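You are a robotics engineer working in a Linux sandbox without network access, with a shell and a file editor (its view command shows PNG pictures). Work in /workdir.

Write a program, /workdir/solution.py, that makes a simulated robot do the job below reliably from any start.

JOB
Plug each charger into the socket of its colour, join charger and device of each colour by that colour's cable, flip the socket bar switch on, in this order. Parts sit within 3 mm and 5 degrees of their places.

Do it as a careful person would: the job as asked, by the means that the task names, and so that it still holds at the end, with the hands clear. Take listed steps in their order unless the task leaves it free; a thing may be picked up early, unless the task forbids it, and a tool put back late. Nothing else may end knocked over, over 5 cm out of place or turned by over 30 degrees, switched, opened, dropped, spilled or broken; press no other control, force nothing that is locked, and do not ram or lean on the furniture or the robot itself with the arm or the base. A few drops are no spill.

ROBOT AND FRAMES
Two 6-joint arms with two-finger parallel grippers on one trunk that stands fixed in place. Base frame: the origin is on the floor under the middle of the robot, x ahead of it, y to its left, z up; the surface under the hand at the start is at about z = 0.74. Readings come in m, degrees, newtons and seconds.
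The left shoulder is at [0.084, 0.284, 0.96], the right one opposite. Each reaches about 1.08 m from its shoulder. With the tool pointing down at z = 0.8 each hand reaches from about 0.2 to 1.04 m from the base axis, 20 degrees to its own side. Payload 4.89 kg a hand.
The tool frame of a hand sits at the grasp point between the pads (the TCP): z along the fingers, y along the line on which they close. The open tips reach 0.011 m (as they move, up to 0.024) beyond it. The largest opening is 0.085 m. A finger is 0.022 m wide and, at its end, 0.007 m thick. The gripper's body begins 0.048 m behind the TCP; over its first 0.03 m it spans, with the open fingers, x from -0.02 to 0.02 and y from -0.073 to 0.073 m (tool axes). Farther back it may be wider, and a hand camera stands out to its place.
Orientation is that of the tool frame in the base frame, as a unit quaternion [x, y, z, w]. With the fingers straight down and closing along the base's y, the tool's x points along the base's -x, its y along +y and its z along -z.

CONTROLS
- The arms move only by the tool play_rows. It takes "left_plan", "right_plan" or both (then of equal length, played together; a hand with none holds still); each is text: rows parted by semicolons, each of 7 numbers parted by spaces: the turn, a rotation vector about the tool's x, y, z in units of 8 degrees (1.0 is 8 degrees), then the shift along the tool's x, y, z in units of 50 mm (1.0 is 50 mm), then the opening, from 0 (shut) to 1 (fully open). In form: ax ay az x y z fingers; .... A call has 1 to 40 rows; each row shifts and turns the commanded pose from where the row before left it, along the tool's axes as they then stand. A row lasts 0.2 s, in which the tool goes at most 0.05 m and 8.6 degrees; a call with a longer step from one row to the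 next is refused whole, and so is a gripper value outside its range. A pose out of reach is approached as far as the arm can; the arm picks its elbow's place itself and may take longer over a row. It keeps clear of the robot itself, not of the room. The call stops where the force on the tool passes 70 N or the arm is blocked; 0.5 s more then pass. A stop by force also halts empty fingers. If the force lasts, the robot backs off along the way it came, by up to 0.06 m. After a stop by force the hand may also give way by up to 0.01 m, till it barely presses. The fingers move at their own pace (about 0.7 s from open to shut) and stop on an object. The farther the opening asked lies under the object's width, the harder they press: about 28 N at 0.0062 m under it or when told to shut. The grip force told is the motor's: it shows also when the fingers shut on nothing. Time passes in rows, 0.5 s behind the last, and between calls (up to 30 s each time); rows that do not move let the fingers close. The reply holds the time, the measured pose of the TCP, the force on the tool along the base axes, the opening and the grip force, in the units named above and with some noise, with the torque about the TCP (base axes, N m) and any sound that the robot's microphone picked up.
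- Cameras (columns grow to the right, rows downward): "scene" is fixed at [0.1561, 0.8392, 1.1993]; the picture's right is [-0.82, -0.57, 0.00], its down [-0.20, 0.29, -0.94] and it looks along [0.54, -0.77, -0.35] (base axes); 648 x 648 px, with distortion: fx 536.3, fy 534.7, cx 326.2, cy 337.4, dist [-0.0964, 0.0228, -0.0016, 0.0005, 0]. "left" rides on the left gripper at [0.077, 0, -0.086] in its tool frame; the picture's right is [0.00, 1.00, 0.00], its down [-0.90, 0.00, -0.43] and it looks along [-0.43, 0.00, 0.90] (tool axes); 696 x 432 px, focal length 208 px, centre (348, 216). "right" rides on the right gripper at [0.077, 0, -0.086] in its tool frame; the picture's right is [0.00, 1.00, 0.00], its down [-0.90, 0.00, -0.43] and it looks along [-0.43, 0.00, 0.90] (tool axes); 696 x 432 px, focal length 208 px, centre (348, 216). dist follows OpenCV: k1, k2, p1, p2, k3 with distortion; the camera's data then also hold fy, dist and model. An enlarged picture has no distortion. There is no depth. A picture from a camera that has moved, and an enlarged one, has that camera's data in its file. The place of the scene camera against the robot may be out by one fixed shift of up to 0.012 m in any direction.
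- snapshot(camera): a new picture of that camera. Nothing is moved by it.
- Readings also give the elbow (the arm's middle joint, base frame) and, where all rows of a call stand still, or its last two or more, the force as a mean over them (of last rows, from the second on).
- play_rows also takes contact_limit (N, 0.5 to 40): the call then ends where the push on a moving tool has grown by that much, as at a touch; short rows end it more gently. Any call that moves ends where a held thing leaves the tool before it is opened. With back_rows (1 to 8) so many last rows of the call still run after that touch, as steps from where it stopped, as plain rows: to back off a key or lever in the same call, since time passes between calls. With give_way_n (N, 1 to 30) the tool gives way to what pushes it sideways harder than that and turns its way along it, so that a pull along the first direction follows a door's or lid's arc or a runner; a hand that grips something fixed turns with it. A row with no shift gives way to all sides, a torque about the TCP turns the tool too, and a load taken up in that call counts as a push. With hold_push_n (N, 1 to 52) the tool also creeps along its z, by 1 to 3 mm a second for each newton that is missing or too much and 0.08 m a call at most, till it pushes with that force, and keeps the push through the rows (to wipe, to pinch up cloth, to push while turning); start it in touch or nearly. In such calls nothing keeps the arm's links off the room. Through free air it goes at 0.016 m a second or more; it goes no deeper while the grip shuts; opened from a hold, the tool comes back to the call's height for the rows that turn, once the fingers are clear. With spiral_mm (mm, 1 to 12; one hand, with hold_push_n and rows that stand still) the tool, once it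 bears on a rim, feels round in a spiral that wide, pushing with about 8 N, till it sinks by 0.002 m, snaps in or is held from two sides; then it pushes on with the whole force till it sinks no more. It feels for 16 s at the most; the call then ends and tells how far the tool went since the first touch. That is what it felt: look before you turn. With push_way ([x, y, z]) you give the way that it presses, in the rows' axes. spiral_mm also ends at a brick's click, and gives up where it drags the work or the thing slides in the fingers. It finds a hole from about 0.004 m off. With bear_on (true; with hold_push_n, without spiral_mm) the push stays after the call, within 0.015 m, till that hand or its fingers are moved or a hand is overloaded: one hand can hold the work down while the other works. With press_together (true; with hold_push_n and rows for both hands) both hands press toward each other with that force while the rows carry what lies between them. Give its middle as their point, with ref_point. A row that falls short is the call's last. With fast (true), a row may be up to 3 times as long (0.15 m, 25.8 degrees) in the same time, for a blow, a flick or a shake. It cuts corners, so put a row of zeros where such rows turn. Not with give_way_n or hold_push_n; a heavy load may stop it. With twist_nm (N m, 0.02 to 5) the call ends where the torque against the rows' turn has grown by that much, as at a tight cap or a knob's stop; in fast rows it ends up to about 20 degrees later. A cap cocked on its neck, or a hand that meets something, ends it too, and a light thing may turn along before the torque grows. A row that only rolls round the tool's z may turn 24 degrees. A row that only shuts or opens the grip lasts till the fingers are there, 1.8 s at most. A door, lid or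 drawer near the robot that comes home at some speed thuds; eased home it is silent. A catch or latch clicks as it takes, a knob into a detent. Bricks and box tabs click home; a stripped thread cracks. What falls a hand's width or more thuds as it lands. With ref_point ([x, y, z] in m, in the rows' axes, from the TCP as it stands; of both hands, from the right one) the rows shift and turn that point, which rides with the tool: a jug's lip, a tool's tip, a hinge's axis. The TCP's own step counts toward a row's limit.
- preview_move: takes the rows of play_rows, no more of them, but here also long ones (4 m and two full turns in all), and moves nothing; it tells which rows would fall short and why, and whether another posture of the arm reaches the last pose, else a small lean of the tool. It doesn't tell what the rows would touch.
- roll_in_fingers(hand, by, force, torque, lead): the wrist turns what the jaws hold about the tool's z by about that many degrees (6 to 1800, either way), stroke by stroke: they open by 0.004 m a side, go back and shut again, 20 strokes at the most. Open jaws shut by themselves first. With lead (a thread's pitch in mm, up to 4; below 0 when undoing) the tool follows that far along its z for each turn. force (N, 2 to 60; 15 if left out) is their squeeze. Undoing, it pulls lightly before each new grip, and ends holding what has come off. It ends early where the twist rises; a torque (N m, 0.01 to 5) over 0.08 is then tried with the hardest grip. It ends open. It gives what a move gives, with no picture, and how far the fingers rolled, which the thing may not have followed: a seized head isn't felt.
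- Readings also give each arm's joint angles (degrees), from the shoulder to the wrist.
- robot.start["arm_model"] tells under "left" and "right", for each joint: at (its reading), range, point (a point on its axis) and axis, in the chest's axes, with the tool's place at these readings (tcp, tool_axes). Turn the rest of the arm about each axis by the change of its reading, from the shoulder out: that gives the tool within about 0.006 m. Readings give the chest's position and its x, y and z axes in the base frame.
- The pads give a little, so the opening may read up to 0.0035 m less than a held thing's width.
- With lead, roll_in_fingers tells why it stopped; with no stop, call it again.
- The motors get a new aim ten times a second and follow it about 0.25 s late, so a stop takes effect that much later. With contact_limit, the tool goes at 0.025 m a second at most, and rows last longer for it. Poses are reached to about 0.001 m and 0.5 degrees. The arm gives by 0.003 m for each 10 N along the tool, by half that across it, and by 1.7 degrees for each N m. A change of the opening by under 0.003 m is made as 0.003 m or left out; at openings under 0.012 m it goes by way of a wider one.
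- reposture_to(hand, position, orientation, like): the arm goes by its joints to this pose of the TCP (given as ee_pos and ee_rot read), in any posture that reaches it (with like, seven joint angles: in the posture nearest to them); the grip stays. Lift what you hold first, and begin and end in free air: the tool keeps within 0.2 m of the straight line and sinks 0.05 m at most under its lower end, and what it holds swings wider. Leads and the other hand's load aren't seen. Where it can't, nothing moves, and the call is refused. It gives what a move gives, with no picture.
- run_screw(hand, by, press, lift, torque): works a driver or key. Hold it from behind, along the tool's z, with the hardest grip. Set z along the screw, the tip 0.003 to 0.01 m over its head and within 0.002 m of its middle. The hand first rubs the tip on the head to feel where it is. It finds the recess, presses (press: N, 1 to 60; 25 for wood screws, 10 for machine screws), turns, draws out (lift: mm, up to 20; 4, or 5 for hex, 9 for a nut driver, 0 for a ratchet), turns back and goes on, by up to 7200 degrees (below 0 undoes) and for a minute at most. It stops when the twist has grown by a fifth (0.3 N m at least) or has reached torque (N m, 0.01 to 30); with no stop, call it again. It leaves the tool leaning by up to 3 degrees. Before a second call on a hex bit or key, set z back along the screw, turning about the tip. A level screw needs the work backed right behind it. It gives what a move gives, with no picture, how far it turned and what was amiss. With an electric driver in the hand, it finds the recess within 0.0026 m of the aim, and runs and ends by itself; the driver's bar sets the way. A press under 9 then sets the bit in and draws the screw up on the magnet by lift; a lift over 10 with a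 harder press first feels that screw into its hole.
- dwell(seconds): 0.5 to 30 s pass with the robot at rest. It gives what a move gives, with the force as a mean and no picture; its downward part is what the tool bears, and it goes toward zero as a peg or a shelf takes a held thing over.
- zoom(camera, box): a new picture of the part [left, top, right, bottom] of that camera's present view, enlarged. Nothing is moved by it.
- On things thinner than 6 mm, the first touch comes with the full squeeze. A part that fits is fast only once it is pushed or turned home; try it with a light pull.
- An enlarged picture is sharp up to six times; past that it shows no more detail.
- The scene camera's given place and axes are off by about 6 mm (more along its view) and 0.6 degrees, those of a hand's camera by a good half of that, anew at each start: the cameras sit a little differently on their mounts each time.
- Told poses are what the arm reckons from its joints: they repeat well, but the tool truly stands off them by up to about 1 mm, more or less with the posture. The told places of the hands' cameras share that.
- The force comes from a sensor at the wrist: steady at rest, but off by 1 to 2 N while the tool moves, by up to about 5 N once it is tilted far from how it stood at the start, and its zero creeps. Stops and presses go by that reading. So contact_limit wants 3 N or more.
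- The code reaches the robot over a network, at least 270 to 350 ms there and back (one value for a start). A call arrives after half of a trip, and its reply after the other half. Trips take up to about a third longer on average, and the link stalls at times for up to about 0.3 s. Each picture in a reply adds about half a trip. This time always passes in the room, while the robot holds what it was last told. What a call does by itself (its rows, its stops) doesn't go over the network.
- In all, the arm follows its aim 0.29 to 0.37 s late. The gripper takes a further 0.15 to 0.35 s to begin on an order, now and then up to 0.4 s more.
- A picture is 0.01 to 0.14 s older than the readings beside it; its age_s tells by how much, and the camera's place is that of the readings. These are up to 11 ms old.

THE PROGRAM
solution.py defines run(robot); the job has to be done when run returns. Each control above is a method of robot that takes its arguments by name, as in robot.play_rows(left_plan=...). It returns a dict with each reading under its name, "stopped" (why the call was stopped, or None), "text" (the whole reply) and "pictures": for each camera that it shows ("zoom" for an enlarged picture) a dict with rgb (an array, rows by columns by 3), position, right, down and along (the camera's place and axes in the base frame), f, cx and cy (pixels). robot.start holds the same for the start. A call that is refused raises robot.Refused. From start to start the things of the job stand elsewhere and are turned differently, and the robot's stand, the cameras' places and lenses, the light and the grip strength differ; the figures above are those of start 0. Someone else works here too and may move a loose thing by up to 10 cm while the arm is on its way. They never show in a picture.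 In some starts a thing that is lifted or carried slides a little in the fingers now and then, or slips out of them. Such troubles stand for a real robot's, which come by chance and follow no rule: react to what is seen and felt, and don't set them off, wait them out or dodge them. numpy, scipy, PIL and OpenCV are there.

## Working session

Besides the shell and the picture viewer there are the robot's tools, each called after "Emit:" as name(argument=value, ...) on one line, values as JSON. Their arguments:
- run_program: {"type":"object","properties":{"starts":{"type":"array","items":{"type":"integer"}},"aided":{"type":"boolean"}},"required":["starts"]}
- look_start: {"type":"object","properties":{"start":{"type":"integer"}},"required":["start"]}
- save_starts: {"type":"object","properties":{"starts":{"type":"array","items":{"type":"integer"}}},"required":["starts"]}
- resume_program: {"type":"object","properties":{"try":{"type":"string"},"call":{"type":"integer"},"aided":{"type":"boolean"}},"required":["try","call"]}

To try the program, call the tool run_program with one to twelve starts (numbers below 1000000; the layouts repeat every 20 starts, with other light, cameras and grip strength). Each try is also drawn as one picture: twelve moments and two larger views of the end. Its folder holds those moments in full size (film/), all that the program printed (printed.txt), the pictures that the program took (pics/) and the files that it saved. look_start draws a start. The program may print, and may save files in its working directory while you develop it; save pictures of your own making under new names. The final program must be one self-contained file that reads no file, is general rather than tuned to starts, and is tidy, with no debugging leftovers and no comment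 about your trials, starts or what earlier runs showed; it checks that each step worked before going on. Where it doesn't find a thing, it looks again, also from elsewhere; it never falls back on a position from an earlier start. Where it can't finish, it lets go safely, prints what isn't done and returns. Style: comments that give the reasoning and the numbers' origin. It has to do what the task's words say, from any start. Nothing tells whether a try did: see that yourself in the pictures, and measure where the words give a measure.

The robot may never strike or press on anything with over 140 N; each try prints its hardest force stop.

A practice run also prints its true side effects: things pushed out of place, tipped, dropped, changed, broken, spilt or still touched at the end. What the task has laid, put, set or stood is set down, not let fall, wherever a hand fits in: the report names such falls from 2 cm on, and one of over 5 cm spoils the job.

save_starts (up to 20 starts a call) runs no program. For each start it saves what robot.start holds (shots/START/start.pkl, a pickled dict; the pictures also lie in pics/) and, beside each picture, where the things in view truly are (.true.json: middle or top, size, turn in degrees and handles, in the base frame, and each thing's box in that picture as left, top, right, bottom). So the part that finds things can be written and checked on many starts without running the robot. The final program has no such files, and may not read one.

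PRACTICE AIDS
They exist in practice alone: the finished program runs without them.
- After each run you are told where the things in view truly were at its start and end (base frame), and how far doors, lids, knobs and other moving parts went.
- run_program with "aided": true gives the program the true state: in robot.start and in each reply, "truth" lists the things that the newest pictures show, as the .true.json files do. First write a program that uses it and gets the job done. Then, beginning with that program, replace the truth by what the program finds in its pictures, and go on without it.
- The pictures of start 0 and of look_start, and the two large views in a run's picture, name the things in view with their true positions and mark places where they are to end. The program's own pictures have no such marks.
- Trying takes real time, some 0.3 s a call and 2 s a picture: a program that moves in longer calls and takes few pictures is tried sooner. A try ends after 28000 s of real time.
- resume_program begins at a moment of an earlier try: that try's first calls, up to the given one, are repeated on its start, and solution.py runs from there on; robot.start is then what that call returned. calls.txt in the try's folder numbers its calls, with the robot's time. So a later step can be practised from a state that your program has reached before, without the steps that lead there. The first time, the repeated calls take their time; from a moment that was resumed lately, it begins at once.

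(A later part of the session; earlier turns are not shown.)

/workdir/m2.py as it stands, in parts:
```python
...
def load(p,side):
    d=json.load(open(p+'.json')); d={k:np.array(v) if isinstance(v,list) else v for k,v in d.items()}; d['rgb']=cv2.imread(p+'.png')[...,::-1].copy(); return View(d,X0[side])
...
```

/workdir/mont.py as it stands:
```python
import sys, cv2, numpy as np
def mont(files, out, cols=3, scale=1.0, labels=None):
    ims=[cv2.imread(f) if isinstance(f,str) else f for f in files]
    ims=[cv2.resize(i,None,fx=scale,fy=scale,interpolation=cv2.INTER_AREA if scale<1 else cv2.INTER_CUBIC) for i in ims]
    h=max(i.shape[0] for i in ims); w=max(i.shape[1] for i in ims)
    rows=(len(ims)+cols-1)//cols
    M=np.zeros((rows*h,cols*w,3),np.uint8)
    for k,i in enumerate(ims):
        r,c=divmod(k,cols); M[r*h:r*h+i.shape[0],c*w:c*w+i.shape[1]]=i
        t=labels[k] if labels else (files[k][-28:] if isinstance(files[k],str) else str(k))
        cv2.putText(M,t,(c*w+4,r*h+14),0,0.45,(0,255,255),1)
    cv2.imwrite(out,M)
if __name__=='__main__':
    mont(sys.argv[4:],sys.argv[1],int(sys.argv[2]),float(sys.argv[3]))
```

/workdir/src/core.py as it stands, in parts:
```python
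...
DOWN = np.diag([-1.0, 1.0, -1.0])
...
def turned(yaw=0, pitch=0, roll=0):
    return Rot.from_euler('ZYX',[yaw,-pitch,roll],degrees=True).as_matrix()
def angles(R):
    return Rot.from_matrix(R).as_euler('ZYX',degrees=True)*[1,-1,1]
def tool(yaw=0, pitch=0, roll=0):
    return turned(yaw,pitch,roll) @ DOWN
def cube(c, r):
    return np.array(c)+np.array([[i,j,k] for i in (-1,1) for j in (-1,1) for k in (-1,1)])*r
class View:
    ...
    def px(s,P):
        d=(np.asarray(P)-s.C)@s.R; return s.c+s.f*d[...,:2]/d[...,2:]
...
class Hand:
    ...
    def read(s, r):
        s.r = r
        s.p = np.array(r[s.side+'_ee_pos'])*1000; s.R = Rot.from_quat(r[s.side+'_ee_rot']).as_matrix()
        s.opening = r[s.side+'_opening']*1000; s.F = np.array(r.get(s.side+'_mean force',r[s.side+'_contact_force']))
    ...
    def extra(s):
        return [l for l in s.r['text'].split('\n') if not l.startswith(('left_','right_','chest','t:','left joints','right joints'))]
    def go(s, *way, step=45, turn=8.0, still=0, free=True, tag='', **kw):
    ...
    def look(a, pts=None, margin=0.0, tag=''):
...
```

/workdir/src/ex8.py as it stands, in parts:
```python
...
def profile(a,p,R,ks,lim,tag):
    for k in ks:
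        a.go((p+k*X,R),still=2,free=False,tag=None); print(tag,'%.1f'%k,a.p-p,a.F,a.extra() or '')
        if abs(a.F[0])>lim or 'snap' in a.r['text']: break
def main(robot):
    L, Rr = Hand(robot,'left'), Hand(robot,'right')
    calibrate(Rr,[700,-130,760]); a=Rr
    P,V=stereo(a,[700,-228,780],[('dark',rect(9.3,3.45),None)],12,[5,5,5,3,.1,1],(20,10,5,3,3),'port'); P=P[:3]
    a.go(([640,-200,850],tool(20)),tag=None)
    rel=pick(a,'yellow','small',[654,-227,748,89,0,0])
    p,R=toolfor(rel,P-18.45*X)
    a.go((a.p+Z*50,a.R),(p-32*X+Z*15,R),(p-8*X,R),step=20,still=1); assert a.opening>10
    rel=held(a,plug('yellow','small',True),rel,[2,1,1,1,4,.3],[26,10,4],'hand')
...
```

```bash
cd /workdir; ls -lad --time-style=full-iso runs/01[1-2]*/printed.txt; for d in runs/011* runs/012*; do echo $d; grep -v '^. cal' $d/printed.txt | sed 's/the commanded pose now lies.*//' | cut -c1-330; done
```

```text
-rw-r--r-- 1 agent agent 6384 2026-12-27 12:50:54.593140064 +0000 runs/011_start20/printed.txt
-rw-r--r-- 1 agent agent 6559 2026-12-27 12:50:16.841632231 +0000 runs/011_start40/printed.txt
runs/011_start20
mount [ 0.49 -1.22 -1.36  6.64 -4.87  1.44] sd [0.33 0.41 0.51 1.61 1.27 0.38] tracks 138 per view [138  82  13  14  15  37] med 0.09
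   fit port [ 699.99 -227.59  780.18   -0.1     0.01   -0.08] med 0.27 support 1.00 84
   fit lying [ 654.5  -228.08  746.64   89.91    0.42   -1.53] med 0.27 support 0.91 219
r touch t 33.8 [ 654.4 -230.4  767.9] e [-0.1  0.2  7.3] [-0.1  0.2  0.1] F [0.  0.5 1.2] o 21.9 stopped in row 7 (right hand): the force on the tool changed by as much as was asked; 
r  t 35.2 [ 654.5 -230.7  769.2] e [-0.  -0.1  0.1] [ 0.2 -0.1  0.1] F [ 0.5 -0.1  0.6] o 21.9  
r fingers 0 -> 12.4 27.1 [ 654.4 -230.7  769.1] [ 0.45 -0.1   0.72] 
   fit grip [ 654.69 -227.85  746.43   89.71   -0.11   -0.01] med 0.28 support 0.77 75
   rel [-2.75 -0.25 22.68] [-0.29 -0.36  0.07]
r  t 41.8 [ 671.  -227.6  803.2] e [ 0.4 -0.3  0.4] [-0.2 -0.2  0.1] F [-0.2  0.1  0.4] o 12.4  
   fit hand [ 674.59 -227.91  779.54    0.39    1.3    -0.17] med 0.19 support 0.81 67
   rel [-3.35 -0.24 23.7 ] [0.04 0.73 0.06]
   fit port2 [ 699.99 -227.61  779.72    0.      0.01   -0.  ] med 0.07 support 1.00 42
r  t 45.1 [ 676.2 -227.2  804.4] e [-0.3  0.1  0.5] [-0.2  0.1 -0.2] F [-0.57  0.26  0.47] o 12.4  
off [-2.29  0.12  0.48]
push 1.0 [ 0.71 -0.18 -0.02] [-2.96  1.28  0.81] 
push 2.0 [ 1.01 -0.18 -0.02] [-4.32  0.69  1.02] 
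push 3.0 [ 2.21 -0.18 -0.12] [-5.66  0.07  1.66] 
push 4.0 [ 2.21 -0.18 -0.12] [-5.6   0.03  1.75] 
push 5.0 [ 3.51 -0.48 -0.12] [-5.91 -0.39  1.8 ] 
push 6.0 [ 4.61 -0.58 -0.12] [-6.55 -0.29  1.89] 
push 7.0 [ 5.41 -0.58 -0.12] [-6.99 -0.19  2.  ] 
push 8.0 [ 6.01 -0.78 -0.12] [-6.9   0.35  2.51] 
push 9.0 [ 6.91 -0.68 -0.12] [-6.96  0.55  2.99] 
push 10.0 [ 8.21 -0.98 -0.12] [-6.68 -0.64  3.07] 
push 11.0 [ 8.81 -1.08 -0.12] [-6.47 -0.67  3.09] 
push 12.0 [10.31 -0.98 -0.02] [-6.27 -1.25  2.44] 
push 13.0 [11.41 -0.78 -0.02] [-6.16 -0.67  2.01] 
push 14.0 [12.51 -0.98  0.08] [-5.59 -0.97  1.58] 
pull -1.0 [-1.2 -0.6 -0.2] [-1.64  0.75  0.76] 
pull -2.0 [-1.4 -0.6 -0.2] [-1.15  0.22  0.45] 
pull -3.0 [-2.7 -0.4 -0.2] [ 0.03 -0.08  0.1 ] 
r fingers 22 -> 22.4 0.1 [ 688.3 -228.7  803.8] [ 0.18 -0.08  0.13] 
mount [-0.8  -1.25  1.58 -2.01 -6.    3.44] sd [0.15 0.24 0.08 0.93 0.58 0.24] tracks 276 per view [276 158  31  71  62 145] med 0.13
   fit socket [814.44 260.87 777.97  -0.08  -0.04  -0.17] med 0.29 support 0.99 850
   fit slots [814.77 260.92 779.97  -0.11  -0.03  -0.15] med 0.37 support 1.00 122
   fit charger [652.44 263.63 774.34 -10.55  -0.16  -1.01] med 0.33 support 0.83 434
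l fingers 0 -> 40.0 27.7 [652.1 263.4 784.4] [ 0.14 -0.17  0.07] 
l  t 112.4 [760.2 260.2 788.9] e [ 0.  -0.4 -0.2] [ 0.1 -0.3 -0.1] F [-0.1  0.  -0.6] o 40.0  
   fit hand [761.44 260.63 777.45   0.02   0.97   0.12] med 0.28 support 0.81 259
   rel [-1.2   0.43 11.46] [0.02 0.74 0.12]
l push t 119.2 [787.  260.4 789.6] e [-5.4 -0.1 -0.9] [-0.2  0.8  0. ] F [-18.4    0.77   2.26] o 40.0  ['heard: snap']
l  t 120.7 [786.9 260.5 789.4] e [ 0.9  0.1 -0.2] [-0.2  0.4 -0.1] F [ 3.47 -1.08 -0.53] o 40.0  
l fingers 55 -> 55.1 0.0 [786.9 260.4 789.4] [-0.3  -0.19  0.  ] 
   fit seated [787.26 260.74 778.6   -0.12   1.54  -0.51] med 0.58 support 0.58 588
   fit usba [758.59 260.74 778.35   0.04   3.79  -0.03] med 0.35 support 1.00 105
   fit lying [529.56 143.91 746.6   90.05   1.17  -0.48] med 0.33 support 0.82 280
l touch t 140.7 [529.7 141.4 767.1] e [ 0.1 -0.   6.5] [-0.1  0.2  0.1] F [-0.8 -0.2  0.6] o 25.1 stopped in row 9 (left hand): the force on the tool changed by as much as was asked; 
l  t 142.0 [529.7 141.5 768.2] e [ 0.1  0.1 -0.1] [ 0.2 -0.2  0.1] F [-0.2  0.  -0.1] o 25.7  
l fingers 0 -> 15.9 27.4 [529.7 141.5 768.2] [-0.04 -0.12 -0.1 ] 
   fit grip [529.65 144.08 746.85  90.52   0.56   0.31] med 0.17 support 0.86 116
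   rel [-2.52  0.1  21.35] [0.35 0.4  0.47]
l  t 148.8 [724.9 260.2 800.2] e [ 0.4 -0.6  0.5] [ 0.1 -0.3  0. ] F [-0.2 -0.2 -0.3] o 15.9  
   fit hand [728.04 260.82 776.99   0.55   2.32   0.2 ] med 0.18 support 0.83 89
   rel [-3.18  0.78 23.2 ] [0.88 2.44 0.55]
   fit port2 [758.59 260.83 778.32   0.03   4.57  -0.03] med 0.13 support 0.90 50
l  t 152.2 [733.7 261.4 803.7] e [ 0.1 -0.4  0.6] [ 0.3 -0.1 -0. ] F [-0.37 -0.38 -0.26] o 15.9  
off [-0.94  1.17  2.03]
spiral 169.9 [ 0.86 -1.23  1.63] [-0.67 -2.64  0.9 ] [-0.9  -2.43 -0.58] [-8.01  0.78  1.25] ['the left tool went since the first touch: [0.0001, -0.0024, -0.0004]']
   fit in [737.24 259.8  780.92  -0.18  -1.53   1.34] med 0.25 support 0.84 91
   rel [-2.76  0.47 22.29] [0.5  1.11 0.42]
pull -1.0 [-0.2 -0.6 -0.5] [-6.24  2.45  1.65] 
l fingers 26 -> 25.9 0.0 [735.1 258.7 802.8] [-0.47 -0.1   0.25] 
l  t 184.3 [829.8 297.8 900.1] e [-0.2 -0.2  0.1] [-0.1 -0.1  0.2] F [ 0.9 -0.8 -0.5] o 85.3  
runs/011_start40
mount [-1.7  -0.02 -2.21  1.68  7.84 -2.66] sd [0.31 0.39 0.3  1.28 1.14 0.43] tracks 105 per view [105  66   9  16  13  32] med 0.13
   fit port [ 700.8  -228.32  781.82    0.1     0.01    0.17] med 0.32 support 1.00 84
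   fit lying [ 654.66 -227.    747.87   90.14    0.87   -2.36] med 0.28 support 0.83 216
r touch t 33.6 [ 654.6 -230.   768.6] e [-0.1 -0.5  6.7] [-0.   0.2 -0.1] F [-0.2 -0.1  0.3] o 21.6 stopped in row 8 (right hand): the force on the tool changed by as much as was asked; 
r  t 35.0 [ 654.6 -229.9  769.2] e [-0.1 -0.4 -0.6] [-0.   0.2 -0.1] F [ 0.2 -0.1 -0.5] o 21.6  
r fingers 0 -> 12.3 40.5 [ 654.5 -229.9  769.1] [ 0.13  0.01 -0.45] 
   fit grip [ 655.13 -222.63  741.45   89.77   25.13   -0.02] med 0.28 support 0.54 69
   rel [-7.26 -0.77 27.65] [-0.64 25.13 -0.2 ]
r  t 41.9 [ 679.2 -227.   809.6] e [-0.3  0.7 -0.3] [-0.2 -0.2  0.2] F [0.3 0.  0. ] o 12.3  
   fit hand [ 673.81 -227.85  781.94    0.53   -0.94   -0.2 ] med 0.14 support 0.58 52
   rel [-6.77 -0.92 27.35] [-0.26 24.01 -0.38]
   fit port2 [ 700.8  -228.34  780.21   -0.      0.01    0.  ] med 0.15 support 0.86 36
r  t 45.2 [ 685.1 -227.4  810.1] e [-0.2  0.2  0.5] [ 0. -0.  0.] F [ 0.25 -0.03 -0.18] o 12.3  
off [-2.19  0.22  0.54]
push 1.0 [1.11 0.02 0.84] [-0.16  0.24  1.75] 
push 2.0 [1.51 0.22 0.84] [-2.01 -0.13  2.9 ] 
push 3.0 [2.31 0.12 1.04] [-2.21  1.03  2.86] 
push 4.0 [2.51 0.22 1.04] [-2.7  -0.35  2.87] 
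push 5.0 [3.31 0.02 0.94] [-4.55  0.11  3.18] 
push 6.0 [3.81 0.02 0.94] [-7.11 -0.62  4.6 ] 
push 7.0 [ 4.11 -0.28  0.94] [-7.17 -0.46  4.89] 
push 8.0 [ 6.01 -0.08  0.84] [-7.04 -0.95  4.93] 
push 9.0 [ 6.01 -0.08  0.84] [-6.91 -1.09  4.99] 
push 10.0 [ 7.51 -0.28  0.94] [-7.14 -0.89  4.95] 
push 11.0 [ 8.41 -0.28  0.54] [-6.94 -0.21  4.99] 
push 12.0 [ 9.21 -0.08  0.84] [-7.42 -0.72  5.01] 
push 13.0 [10.41 -0.28  1.04] [-7.13 -0.36  4.68] 
push 14.0 [11.01 -0.28  1.04] [-7.92 -2.33  5.12] 
pull -1.0 [-1.4  0.  -0.1] [-0.35  0.4   0.72] 
pull -2.0 [-2.4 -0.4 -0.2] [0.37 0.3  0.31] 
pull -3.0 [-3.5  0.2  0.1] [0.65 0.02 0.59] 
r fingers 22 -> 22.4 0.0 [ 694.7 -227.7  810.7] [ 0.78 -0.02  0.7 ] 
mount [ 3.52 -0.44  7.36  4.62 -1.2  -8.81] sd [0.18 0.27 0.11 1.06 0.73 0.31] tracks 176 per view [176  97  19  41  31  79] med 0.10
   fit socket [814.62 260.32 779.63  -0.11   0.01  -0.21] med 0.67 support 0.72 904
   fit slots [815.02 260.33 781.58  -0.1    0.01  -0.2 ] med 0.10 support 0.95 128
   fit charger [652.86 263.37 775.43 -10.4   -0.12   0.76] med 0.38 support 0.92 436
l fingers 0 -> 40.0 40.5 [652.3 263.4 785.5] [0.3  0.16 0.38] 
l  t 113.5 [759.7 260.8 790.4] e [-0.4  0.6 -0.4] [ 0.3 -0.1 -0.1] F [ 0.   0.  -0.8] o 40.0  
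   fit hand [761.49 261.16 779.3    0.03   0.49   0.47] med 0.28 support 0.83 264
   rel [-1.76  0.32 11.11] [0.26 0.38 0.25]
l push t 120.3 [786.2 260.  790.8] e [-5.7 -0.1 -1.1] [0.  0.7 0. ] F [-18.14   1.42   3.12] o 40.0  ['heard: snap']
l  t 121.8 [786.1 260.  790.5] e [ 0.9  0.  -0.3] [0.  0.1 0. ] F [ 2.31  0.22 -0.96] o 40.0  
l fingers 55 -> 54.8 0.1 [785.2 259.5 790.7] [ 0.89  0.13 -0.17] 
   fit seated [787.17 260.17 779.68   0.07   1.36  -0.1 ] med 0.53 support 0.57 591
   fit usba [758.57 260.15 779.39  -0.     1.6    0.  ] med 0.54 support 0.82 106
   fit lying [529.89 143.21 747.39  90.16   0.8    1.55] med 0.46 support 0.81 294
l touch t 140.9 [530.3 141.  767.7] e [0.4 0.3 6.3] [0.  0.  0.2] F [0.2 0.  0.5] o 25.5 stopped in row 9 (left hand): the force on the tool changed by as much as was asked; 
l  t 142.3 [529.1 140.5 768.7] e [-0.8 -0.2 -0.2] [ 0.   0.  -0.3] F [ 1.2 -0.2  0.3] o 25.5  
l fingers 0 -> 16.1 40.6 [529.  140.5 768.6] [ 0.5  -0.1   0.33] 
   fit grip [529.06 146.5  743.28  89.92  11.46  -0.07] med 0.10 support 0.55 118
   rel [-6.   -0.04 25.32] [ 0.08 11.46 -0.07]
l  t 149.2 [726.1 260.1 805.3] e [ 0.1 -0.1 -0.1] [ 0.1 -0.2 -0. ] F [-0.2 -0.5  0. ] o 16.1  
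   fit hand [724.54 260.3  783.85   0.82 -10.01   0.41] med 0.17 support 0.82 87
   rel [-2.66  0.16 21.34] [0.92 1.24 0.13]
   fit port2 [758.57 260.37 778.69   0.02   2.69  -0.01] med 0.12 support 0.96 49
l  t 152.7 [733.6 261.6 802.3] e [-0.  -0.1  0.1] [-0.1  0.4 -0.2] F [-0.15  0.03  0.09] o 16.1  
off [-1.02  1.52  1.51]
spiral 160.6 [ 4.78  0.42 -0.69] [-1.05 -3.2  -0.6 ] [-0.92 -1.24 -0.15] [-8.16  0.73  1.88] ['the left tool went since the first touch: [0.0051, -0.0011, -0.0024]', 'stopped in row 2 (left hand): it sank and bears again, or is held from two sides; the commanded pose is now the measured one']
   fit in [743.23 260.17 775.5   -0.6   16.59  -0.49] med 0.21 support 0.60 86
   rel [-5.2   0.   24.35] [ 0.24 19.8   0.12]
pull -1.0 [0. 0. 0.] [-0.8   0.48  0.51] 
pull -2.0 [-0.1  0.   0.3] [2.37 1.05 0.01] 
pull -3.0 [-0.3  0.1  0.2] [ 5.28 -0.55  0.31] 
l fingers 26 -> 25.5 0.0 [739.3 260.3 799.3] [0.   0.04 0.36] 
l  t 178.0 [829.7 297.7 899.9] e [-0.3 -0.3 -0.1] [ 0.1 -0.2  0.2] F [ 0.9  0.8 -0.7] o 85.1  
runs/012*grep: runs/012*/printed.txt: No such file or directory
```

```bash
cd /workdir; cat > lm.py <<'EOF'
import sys,pickle,glob,cv2
from mont import mont
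# lm.py dir tags|a:b cols scale
d=glob.glob('runs/'+sys.argv[1]+'*')[0]
L=pickle.load(open(d+'/log.pkl','rb'))
q=sys.argv[2]
if ':' in q: a,b=map(int,q.split(':')); K=range(a,min(b,len(L)))
elif q[0].isdigit(): K=list(map(int,q.split(',')))
else: K=[i for i,l in enumerate(L) if l['tag'] in q.split(',')]
mont([L[k]['pic']['rgb'][...,::-1].copy() for k in K],sys.argv[5] if len(sys.argv)>5 else 'v/a.png',int(sys.argv[3]) if len(sys.argv)>3 else 3,float(sys.argv[4]) if len(sys.argv)>4 else .75,['%d %s'%(k,L[k]['tag']) for k in K])
EOF
python3 lm.py 011_start20 grip,hand,in,done,switch 3 .75 v/a.png; python3 lm.py 011_start40 grip,hand,in,done,seated 3 .75 v/b.png
```

```text
(no output)
```

View /workdir/v/a.png

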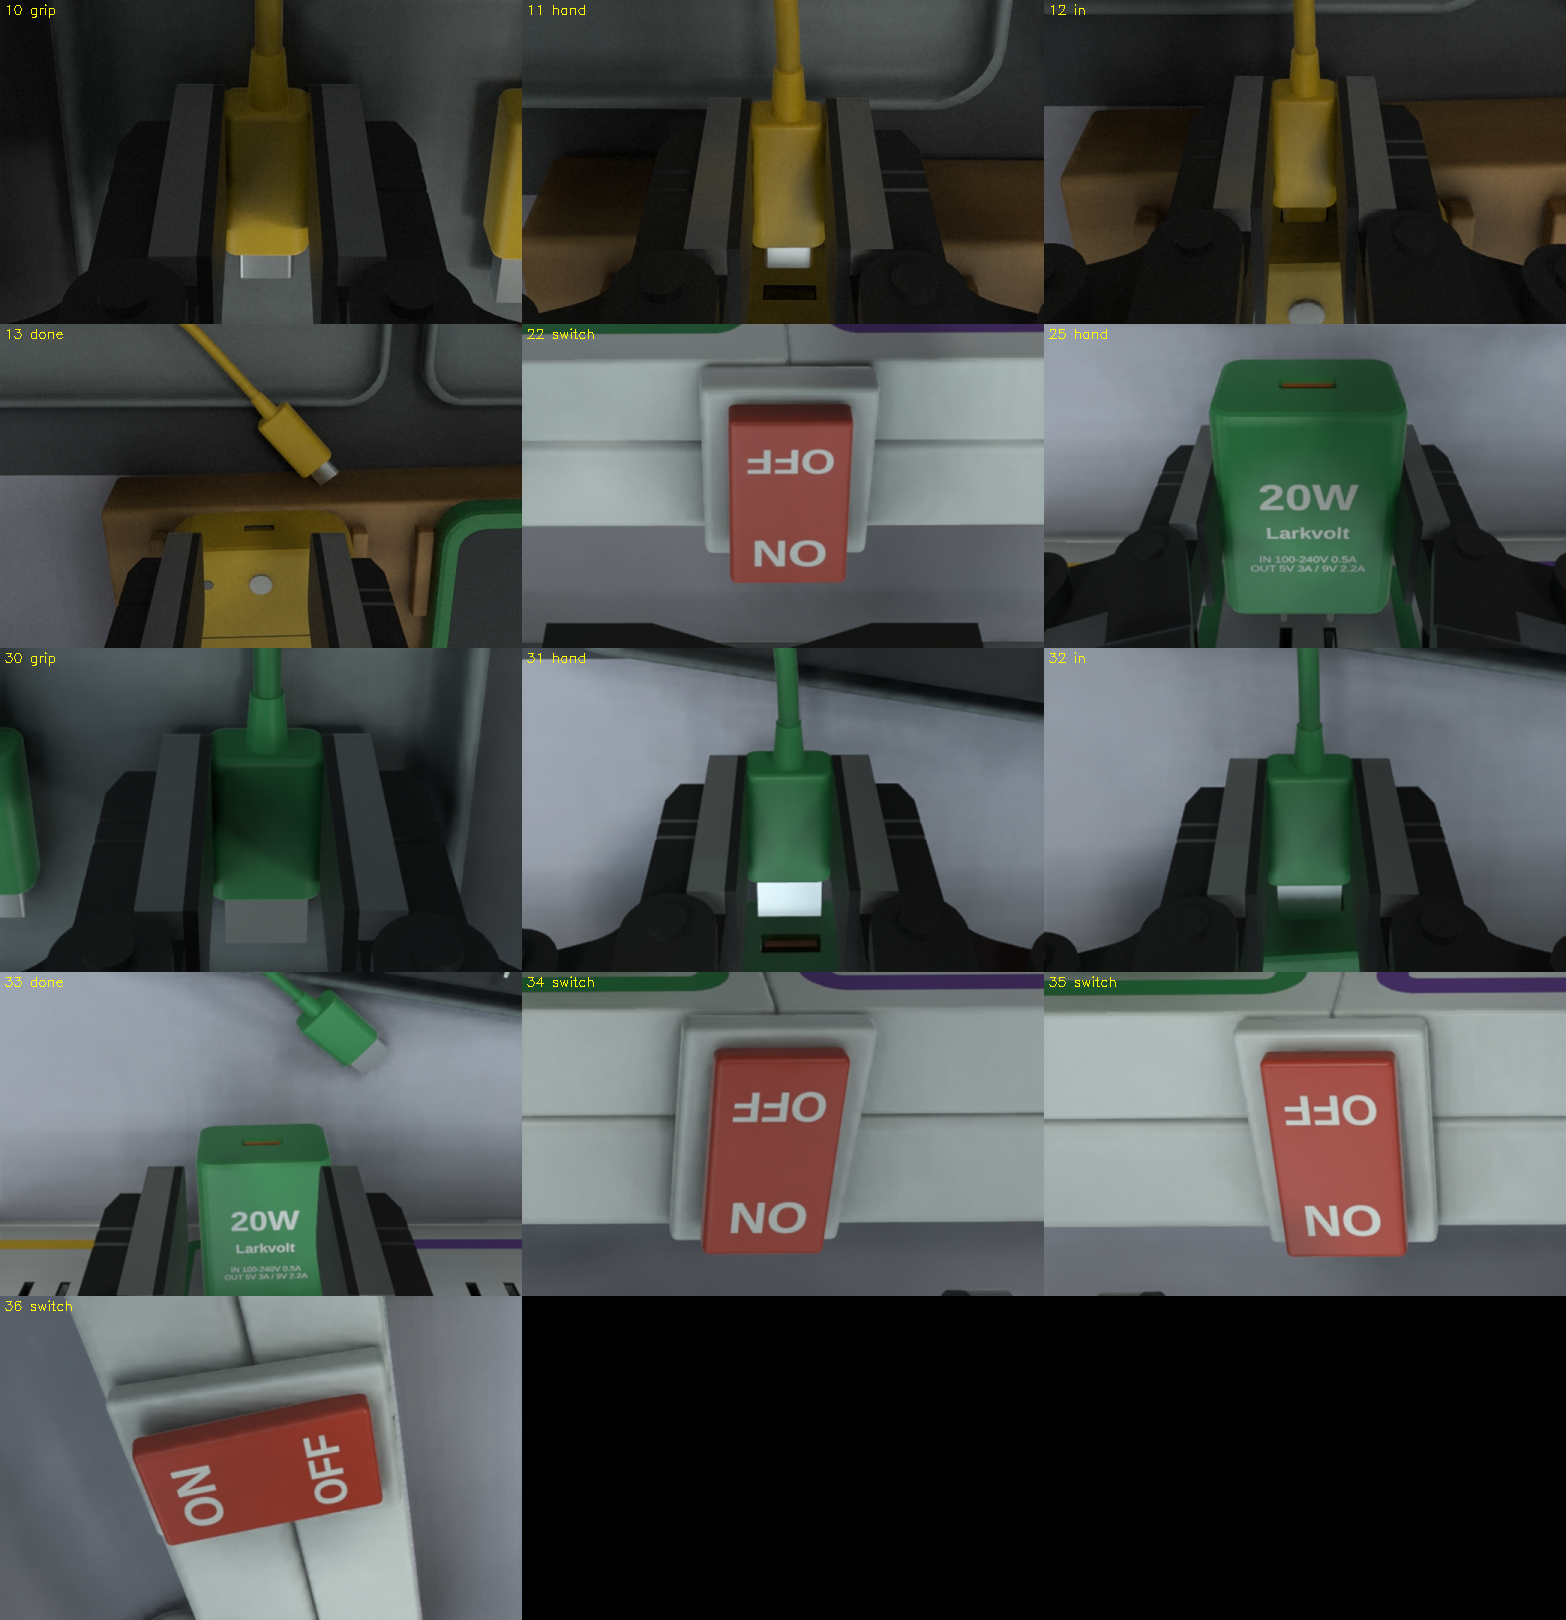

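View /workdir/v/b.png

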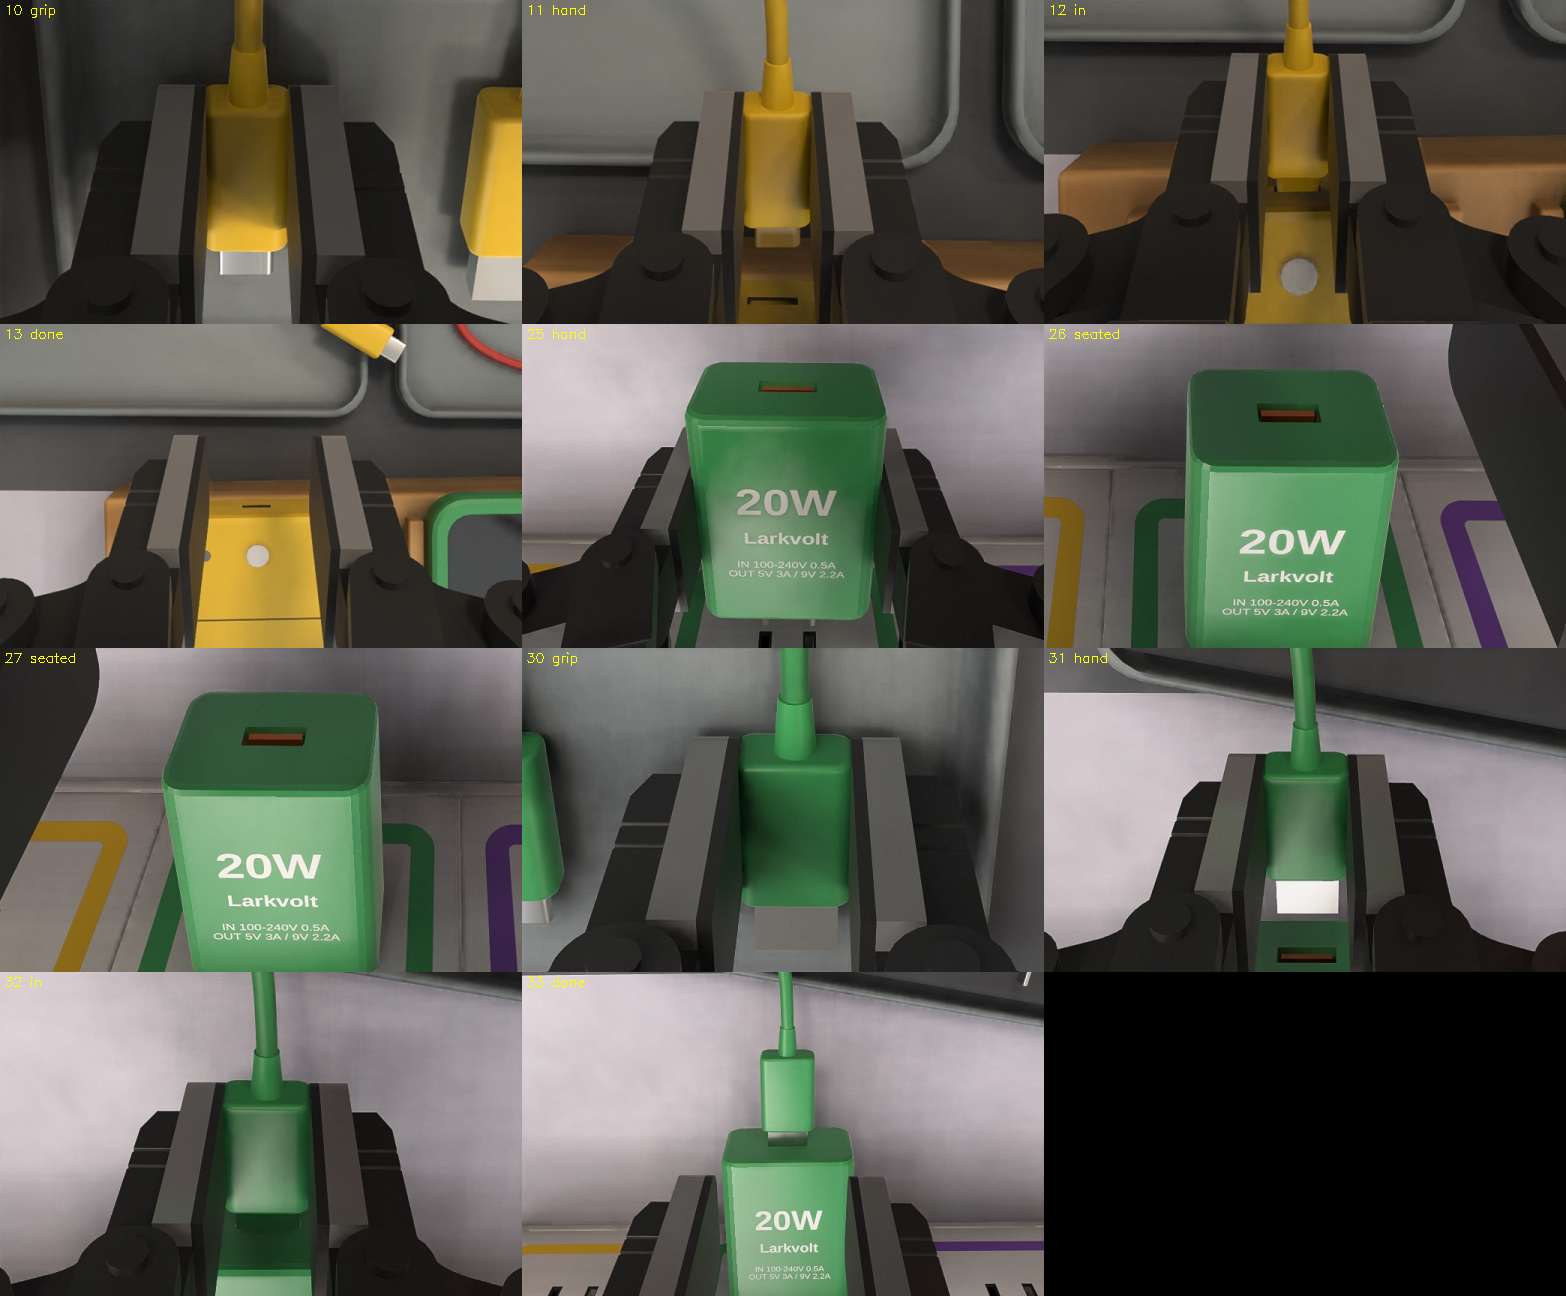

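```bash
cd /workdir; cat > orth.py <<'EOF'
import sys; sys.path.insert(0,'src')
from core import *
from mont import mont
def ortho(v,z,x0,x1,y0,y1,mm,grid=50):
    gx,gy=np.meshgrid(np.arange(x0,x1,mm),np.arange(y0,y1,mm),indexing='ij')
    uv=v.px(np.stack([gx,gy,0*gx+z],-1)).astype(np.float32)
    im=cv2.remap(v.rgb[...,::-1],uv[...,0],uv[...,1],cv2.INTER_CUBIC); im=(255*(im/255.)**.7).astype(np.uint8)
    for x in range(x0//grid*grid+grid,x1,grid):
        k=int((x-x0)/mm); im[k,::6]=(0,255,255); cv2.putText(im,str(x),(2,k-2),0,.4,(0,255,255))
    for y in range(y0//grid*grid+grid,y1,grid):
        k=int((y-y0)/mm); im[::6,k]=(0,255,255); cv2.putText(im,str(y),(k+2,12),0,.4,(0,255,255))
    return im
if __name__=='__main__':
    L=pickle.load(open('runs/011_start40/log.pkl','rb'))
    m=L[6]['mount']; ims=[]
    for k in (2,4):
        v=View(L[k]['pic'],L[k]['offset'],m); ims.append(ortho(v,768,640,920,-320,160,.6))
    s=pickle.load(open('shots/0/start.pkl','rb'))
    ims.append(ortho(View(s['pictures']['right'],np.zeros(3),np.array([0.3,-0.1,3.4,-4.5,0,2.3])),768,640,920,-320,160,.6))
    ims.append(ortho(View(s['pictures']['left'],np.zeros(3),np.array([-0.4,1.9,8.2,-4,1,2.8])),768,640,920,-220,260,.6))
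    mont(ims,'v/a.png',2,1)
EOF
python3 orth.py; grep -n "" runs/011_start20/calls.txt | sed -n '26,36p;95,108p'
```

```text
26:26 37.1 s zoom
27:27 41.8 s play_rows
28:28 42.2 s zoom
29:29 43.6 s play_rows
30:30 45.1 s play_rows
31:31 46.7 s play_rows
32:32 48.2 s play_rows
33:33 49.7 s play_rows
34:34 51.2 s play_rows
35:35 52.8 s play_rows
36:36 54.3 s play_rows
95:95 140.7 s play_rows
96:96 142.0 s play_rows
97:97 143.8 s play_rows
98:98 144.1 s zoom
99:99 148.8 s play_rows
100:100 149.2 s zoom
101:101 150.7 s play_rows
102:102 152.2 s play_rows
103:103 169.9 s play_rows
104:104 170.2 s zoom
105:105 172.1 s play_rows
106:106 173.2 s play_rows
107:107 174.9 s play_rows
108:108 176.3 s play_rows
```

View /workdir/v/a.png

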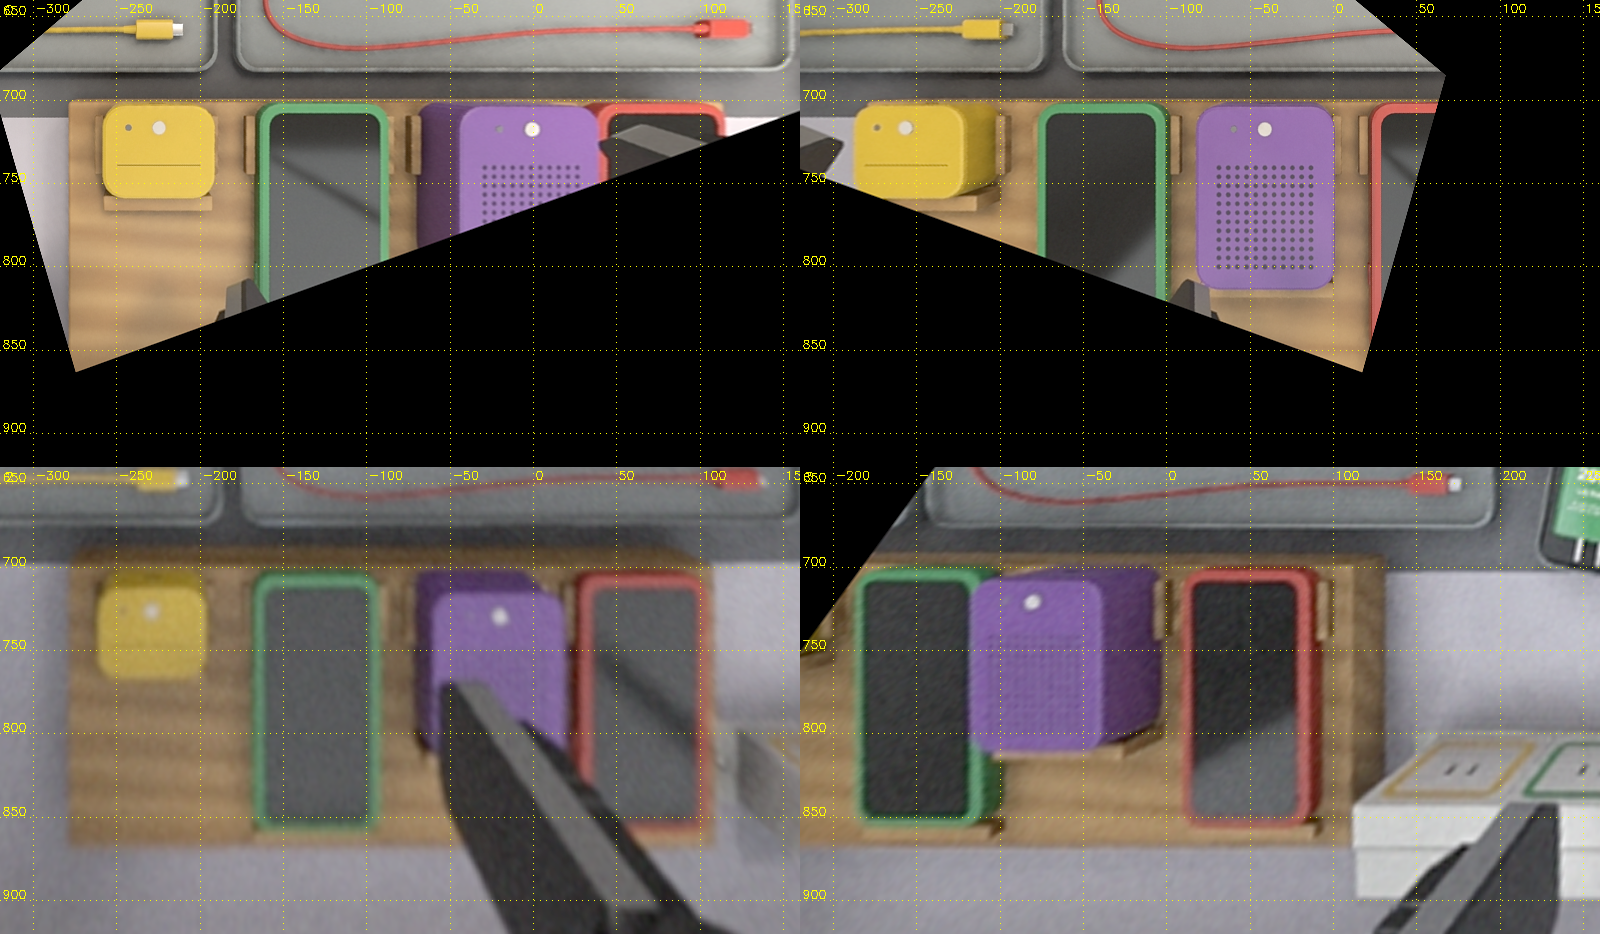

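```bash
cd /workdir; python3 - <<'EOF'
s=open('src/ex8.py').read()
open('src/exlib2.py','w').write(s[:s.index('def main(robot)')])
EOF
cat > src/ex9.py <<'EOF'
def main(robot):
    L, a = Hand(robot,'left'), Hand(robot,'right')
    a.mount=np.array([0.49,-1.22,-1.36,6.64,-4.87,1.44])
    p=np.array([678.5,-227.3,803.9]); R=a.R.copy(); P=np.array([700,-227.6,780])
    Q=turned(0,15)@tool(90,-38); H=np.array([846,-10,768.]); t=H-Q[:,2]*24.5
    L.grip=0
    L.go(([700,300,950],tool(45)),(t+Z*90+Y*40,Q),(t+Z*22,Q),still=1); print(angles(L.R@DOWN),L.r['left_joint angles'])
    L.go((t-Z*10,Q),step=1.5,contact_limit=5,free=False,tag='touch')
    for k in range(4):
        L.go((L.ap-Z*2.5,Q),still=2,free=False,tag='press')
        if L.F[2]>28: break
    robot.snapshot(camera='scene'); box=cube(P-10*X,[22,10,4])
    for dy,dz in [(0,0),(0,-.9),(0,.9),(.9,0),(-.9,0)]:
        o=np.array([0,dy,dz]); a.go((p+o-3*X,R),tag=None); a.go((p+o-1*X,R),still=2,tag=None); print('offset',dy,dz,a.p-p)
        for k in np.arange(1.5,17,1.5):
            a.go((p+o+k*X,R),still=2,free=False,tag=None); print('push %.1f'%k,a.p-p,angles(a.R@DOWN),a.F,a.r['left_contact_force'],a.extra() or '')
            if abs(a.F[0])>24 or 'snap' in a.r['text']: break
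        a.look(box,0,'in')
        if 'snap' in a.r['text']: break
    q=a.p.copy(); profile(a,q,R,(0,-1.5,-3,-4.5,-6,-7.5),30,'pull'); a.look(box,0,'pulled')
EOF
cat src/core.py src/exlib2.py src/ex9.py > solution.py; python3 -c "import solution"
```

```text
(no output)
```

Emit:
resume_program(try="011_start20", call=30)

```text
start 20: the program ran to its end; ended at 169 s after 84 calls; force stops 0; side effects: dock is still touched; yellow lead c is still touched; picture: runs/012_start20/film.png
truly, at the start (base frame, m): red charger middle [0.675, 0.34, 0.775], turned 170.0 degrees; green charger middle [0.661, 0.261, 0.775], turned 170.0 degrees; yellow charger middle [0.582, 0.357, 0.775], turned 170.0 degrees; purple charger middle [0.567, 0.279, 0.775], turned 170.0 degrees; red cable middle [0.634, -0.02, 0.746]; red wide plug middle [0.614, 0.144, 0.748], turned 91.0 degrees; red small plug middle [0.654, 0.143, 0.748], turned 88.0 degrees; green cable middle [0.55, -0.02, 0.746]; green wide plug middle [0.53, 0.144, 0.748], turned 91.0 degrees; green small plug middle [0.57, 0.143, 0.748], turned 87.0 degrees; yellow cable middle [0.634, -0.39, 0.746]; yellow wide plug middle [0.614, -0.226, 0.748], turned 91.0 degrees; yellow small plug middle [0.654, -0.227, 0.748], turned 89.0 degrees; purple cable middle [0.55, -0.39, 0.746]; purple wide plug middle [0.53, -0.226, 0.748], turned 91.0 degrees; purple small plug middle [0.57, -0.227, 0.748], turned 89.0 degrees
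truly, at the end (base frame, m): red charger middle [0.675, 0.34, 0.775], turned 170.0 degrees; green charger middle [0.661, 0.261, 0.775], turned 170.0 degrees; yellow charger middle [0.582, 0.357, 0.775], turned 170.0 degrees; purple charger middle [0.567, 0.279, 0.775], turned 170.0 degrees; red cable middle [0.634, -0.02, 0.746]; red wide plug middle [0.614, 0.144, 0.748], turned 91.0 degrees; red small plug middle [0.654, 0.143, 0.748], turned 88.0 degrees; green cable middle [0.55, -0.02, 0.746]; green wide plug middle [0.53, 0.144, 0.748], turned 91.0 degrees; green small plug middle [0.57, 0.143, 0.748], turned 87.0 degrees; yellow cable middle [0.617, -0.356, 0.752]; yellow wide plug middle [0.615, -0.222, 0.748], turned 84.0 degrees; yellow small plug middle [0.687, -0.229, 0.783], turned -145.0 degrees; purple cable middle [0.55, -0.39, 0.746]; purple wide plug middle [0.53, -0.226, 0.748], turned 90.0 degrees; purple small plug middle [0.57, -0.227, 0.748], turned 89.0 degrees
] [-0.34 -1.15 -0.12] [-6.26 -1.85  3.47] [0.3, 3.9, 15.4] 
push 13.5 [11.6 -0.7  1.3] [-0.34 -1.15 -0.12] [-8.62 -0.98  2.91] [0.7, 3.8, 15.3] 
push 15.0 [11.8 -0.7  1.4] [-0.35 -1.26 -0.12] [-12.37  -1.99   3.86] [1.6, 3.6, 15.2] 
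push 16.5 [13.6 -1.1  1.4] [-0.35 -1.26 -0.23] [-11.41  -2.78   2.76] [2.3, 4.1, 15.3] 
offset 0.9 0 [-1.8  0.6  0.3]
push 1.5 [1.7 1.1 0.2] [-0.35 -0.46 -0.46] [0.02 0.68 0.56] [1.6, 4.0, 16.0] 
push 3.0 [2.7 1.2 0.5] [-0.46 -0.46 -0.46] [ 0.24 -0.05  0.23] [1.6, 4.3, 16.0] 
push 4.5 [4.1 0.6 0.2] [-0.46 -0.46 -0.46] [-0.11 -0.11  0.1 ] [1.4, 3.8, 16.1] 
push 6.0 [ 5.8  1.5 -0.4] [-0.35 -0.46 -0.46] [0.17 0.19 0.27] [1.4, 3.6, 15.8] 
push 7.5 [7.4 0.9 0.2] [-0.46 -0.46 -0.35] [0.19 0.44 0.7 ] [1.3, 3.8, 15.7] 
push 9.0 [ 8.5  1.  -0.4] [-0.46 -0.46 -0.35] [-0.08  0.3   0.52] [1.3, 3.7, 15.7] 
push 10.5 [10.1  0.8 -0.1] [-0.46 -0.46 -0.35] [-0.37  0.27  0.24] [1.2, 3.6, 15.9] 
push 12.0 [11.9  1.1 -0.1] [-0.46 -0.46 -0.35] [-0.5  -0.27  0.19] [0.8, 3.9, 15.8] 
push 13.5 [13.1  1.  -0.7] [-0.46 -0.46 -0.35] [-0.21  0.2   0.08] [0.9, 3.8, 16.1] 
push 15.0 [13.5  1.  -0.4] [-0.35 -0.92 -0.35] [-3.53 -0.09 -0.22] [1.6, 3.4, 15.8] 
push 16.5 [13.6  1.2 -0.1] [-0.35 -1.14 -0.35] [-7.93 -0.36  0.78] [1.8, 3.6, 15.7] 
offset -0.9 0 [-0.9 -0.8 -0.2]
push 1.5 [ 1.6 -0.7  0.1] [-0.35 -0.69 -0.35] [-0.05  0.45  0.45] [1.6, 3.8, 16.0] 
push 3.0 [ 2.8 -0.9 -0.6] [-0.35 -0.69 -0.35] [-0.19  0.9   0.93] [1.3, 3.8, 16.0] 
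push 4.5 [ 4.2 -0.8 -0.1] [-0.35 -0.69 -0.35] [ 0.1   1.05 -0.05] [1.2, 3.8, 15.9] 
push 6.0 [ 5.7 -0.8 -0.7] [-0.35 -0.69 -0.35] [-0.55  0.55  0.2 ] [0.9, 3.5, 16.0] 
push 7.5 [ 7.1 -0.8 -0.2] [-0.35 -0.69 -0.35] [-0.61  0.64  0.2 ] [1.0, 3.6, 15.9] 
push 9.0 [ 9.  -0.7 -0.5] [-0.35 -0.69 -0.35] [-0.28  0.41 -0.02] [1.0, 3.6, 15.6] 
push 10.5 [10.2 -0.7 -0.3] [-0.35 -0.69 -0.35] [ 0.01  0.41 -0.21] [1.0, 3.8, 15.6] 
push 12.0 [11.2 -0.7  0. ] [-0.35 -0.69 -0.35] [-0.03  0.52 -0.36] [1.1, 3.5, 15.8] 
push 13.5 [13.2 -0.6 -0.2] [-0.35 -0.69 -0.35] [-0.81 -0.13 -0.18] [0.9, 3.5, 15.8] 
push 15.0 [13.3 -0.6 -0.1] [-0.35 -0.92 -0.35] [-3.75 -0.2  -0.06] [1.2, 3.5, 15.6] 
push 16.5 [13.4 -0.6 -0.1] [-0.35 -1.03 -0.35] [-8.93 -0.54  2.99] [1.6, 3.0, 15.2] 
pull 0.0 [ 0.   0.1 -0.7] [-0.43  0.31  0.08] 
pull -1.5 [-2.1  0.  -0.4] [ 0.23  0.55 -0.28] 
pull -3.0 [-2.8  0.1  0.1] [ 0.33  0.51 -0.11] 
pull -4.5 [-4.7 -0.1 -0.6] [ 0.56  0.01 -0.03] 
pull -6.0 [-6.6  0.2 -0.3] [0.71 0.2  0.27] 
pull -7.5 [-7.6 -0.5  0.1] [0.47 0.57 0.36]
```

```bash
cd /workdir; cat runs/012*/printed.txt | sed 's/the commanded pose now lies.*//' | cut -c1-250 | head -30; python3 lm.py 012 0:9
```

```text
l  t 49.5 [841.3   5.  808.6] e [ 0.3 -0.1 -0. ] [0.  0.1 0.2] F [-0.6  1.3 -1.1] o 0.0  
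[ 78.79 -36.48 -18.66] [10.1, 57.6, 0.0, 68.8, 148.4, 55.3, 102.0]
l touch t 53.0 [841.    5.6 794.7] e [-0.   0.5 18.1] [0.  0.1 0.2] F [-0.5  1.1 -0.2] o 0.0 stopped in row 14 (left hand): the force on the tool changed by as much as was asked; 
l press t 54.6 [840.9   5.6 794.6] e [-0.1  0.   2.4] [-0.2 -0.1  0.1] F [-1.67  1.29  3.66] o 0.0  
l press t 56.1 [840.9   5.7 794.5] e [-0.1  0.1  4.8] [-0.2 -0.2  0. ] F [-2.64  1.33  7.47] o 0.0  
l press t 57.6 [840.9   5.7 794.4] e [-0.1  0.1  7.2] [-0.2 -0.2  0. ] F [-3.53  1.45 10.98] o 0.0  
l press t 59.1 [840.8   5.8 794.3] e [-0.2  0.2  9.6] [-0.4 -0.5 -0. ] F [-4.89  1.71 16.11] o 0.0  
offset 0 0 [-1.2 -0.3  0.2]
push 1.5 [ 0.4 -0.2  0.3] [-0.23 -1.03 -0.23] [-2.83  0.18 -0.37] [-4.3, 1.9, 16.3] 
push 3.0 [ 1.  -0.3  0.1] [-0.23 -1.15 -0.23] [-6.33  0.47 -0.01] [-4.1, 1.7, 16.0] 
push 4.5 [ 2.4 -0.2 -0.1] [-0.23 -1.26 -0.23] [-8.08 -0.05  1.21] [-3.6, 1.6, 15.8] 
push 6.0 [ 2.8 -0.1  0. ] [-0.35 -1.26 -0.35] [-9.57 -1.65  1.9 ] [-3.6, 1.2, 16.1] 
push 7.5 [ 3.9 -0.4  0. ] [-0.23 -1.26 -0.23] [-8.56 -0.34  1.75] [-2.6, 1.7, 16.0] 
push 9.0 [ 5.5 -0.1 -0.1] [-0.23 -1.26 -0.35] [-9.32 -1.93  2.49] [-2.0, 1.9, 16.0] 
push 10.5 [ 7.2 -0.7  0. ] [-0.35 -1.26 -0.35] [-9.28 -1.98  2.71] [-0.9, 2.3, 15.9] 
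push 12.0 [ 8.6 -1.  -0.1] [-0.35 -1.37 -0.35] [-10.35  -2.71   2.91] [-0.4, 2.9, 15.9] 
push 13.5 [10.3 -1.3  0.2] [-0.35 -1.26 -0.46] [-10.45  -2.7    2.19] [-0.5, 2.9, 15.7] 
push 15.0 [12.4 -1.5  0.3] [-0.35 -1.26 -0.46] [-10.93  -3.69   1.78] [0.2, 3.9, 15.6] 
push 16.5 [13.2 -1.8  0.1] [-0.35 -1.26 -0.46] [-11.91  -4.05   3.68] [0.7, 4.1, 15.6] 
offset 0 -0.9 [-2.  -1.3 -0.5]
push 1.5 [-0.4 -1.4 -0.5] [-0.35 -1.03 -0.46] [-5.46 -9.44  5.18] [0.3, 4.4, 15.3] 
push 3.0 [ 0.9 -1.3 -0.3] [-0.35 -0.92 -0.46] [-4.97 -9.71  5.26] [0.2, 4.0, 15.7] 
push 4.5 [ 2.7 -1.3 -0.2] [-0.35 -0.91 -0.58] [-5.16 -9.52  5.14] [0.5, 4.5, 15.7] 
push 6.0 [ 4.5 -1.4  0. ] [-0.35 -0.92 -0.46] [-5.52 -9.16  5.29] [0.4, 4.3, 15.6] 
push 7.5 [ 6.  -1.4  0. ] [-0.35 -0.92 -0.46] [-4.9  -8.95  5.27] [0.2, 4.1, 15.7] 
push 9.0 [ 7.2 -1.4 -0.3] [-0.35 -0.92 -0.46] [-4.85 -8.97  5.47] [0.1, 4.3, 15.4] 
push 10.5 [ 8.9 -1.5 -0.1] [-0.35 -0.92 -0.46] [-4.52 -8.75  5.34] [0.2, 4.4, 15.9] 
push 12.0 [10.5 -1.5 -0.2] [-0.35 -0.91 -0.58] [-4.74 -9.25  5.15] [0.5, 4.0, 15.2] 
push 13.5 [11.6 -1.6 -0.3] [-0.35 -0.92 -0.46] [-5.65 -8.84  5.49] [0.6, 4.1, 15.1] 
push 15.0 [11.8 -1.7 -0.2] [-0.35 -1.14 -0.58] [-9.47 -9.01  6.17] [0.8, 4.5, 15.3] 
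```

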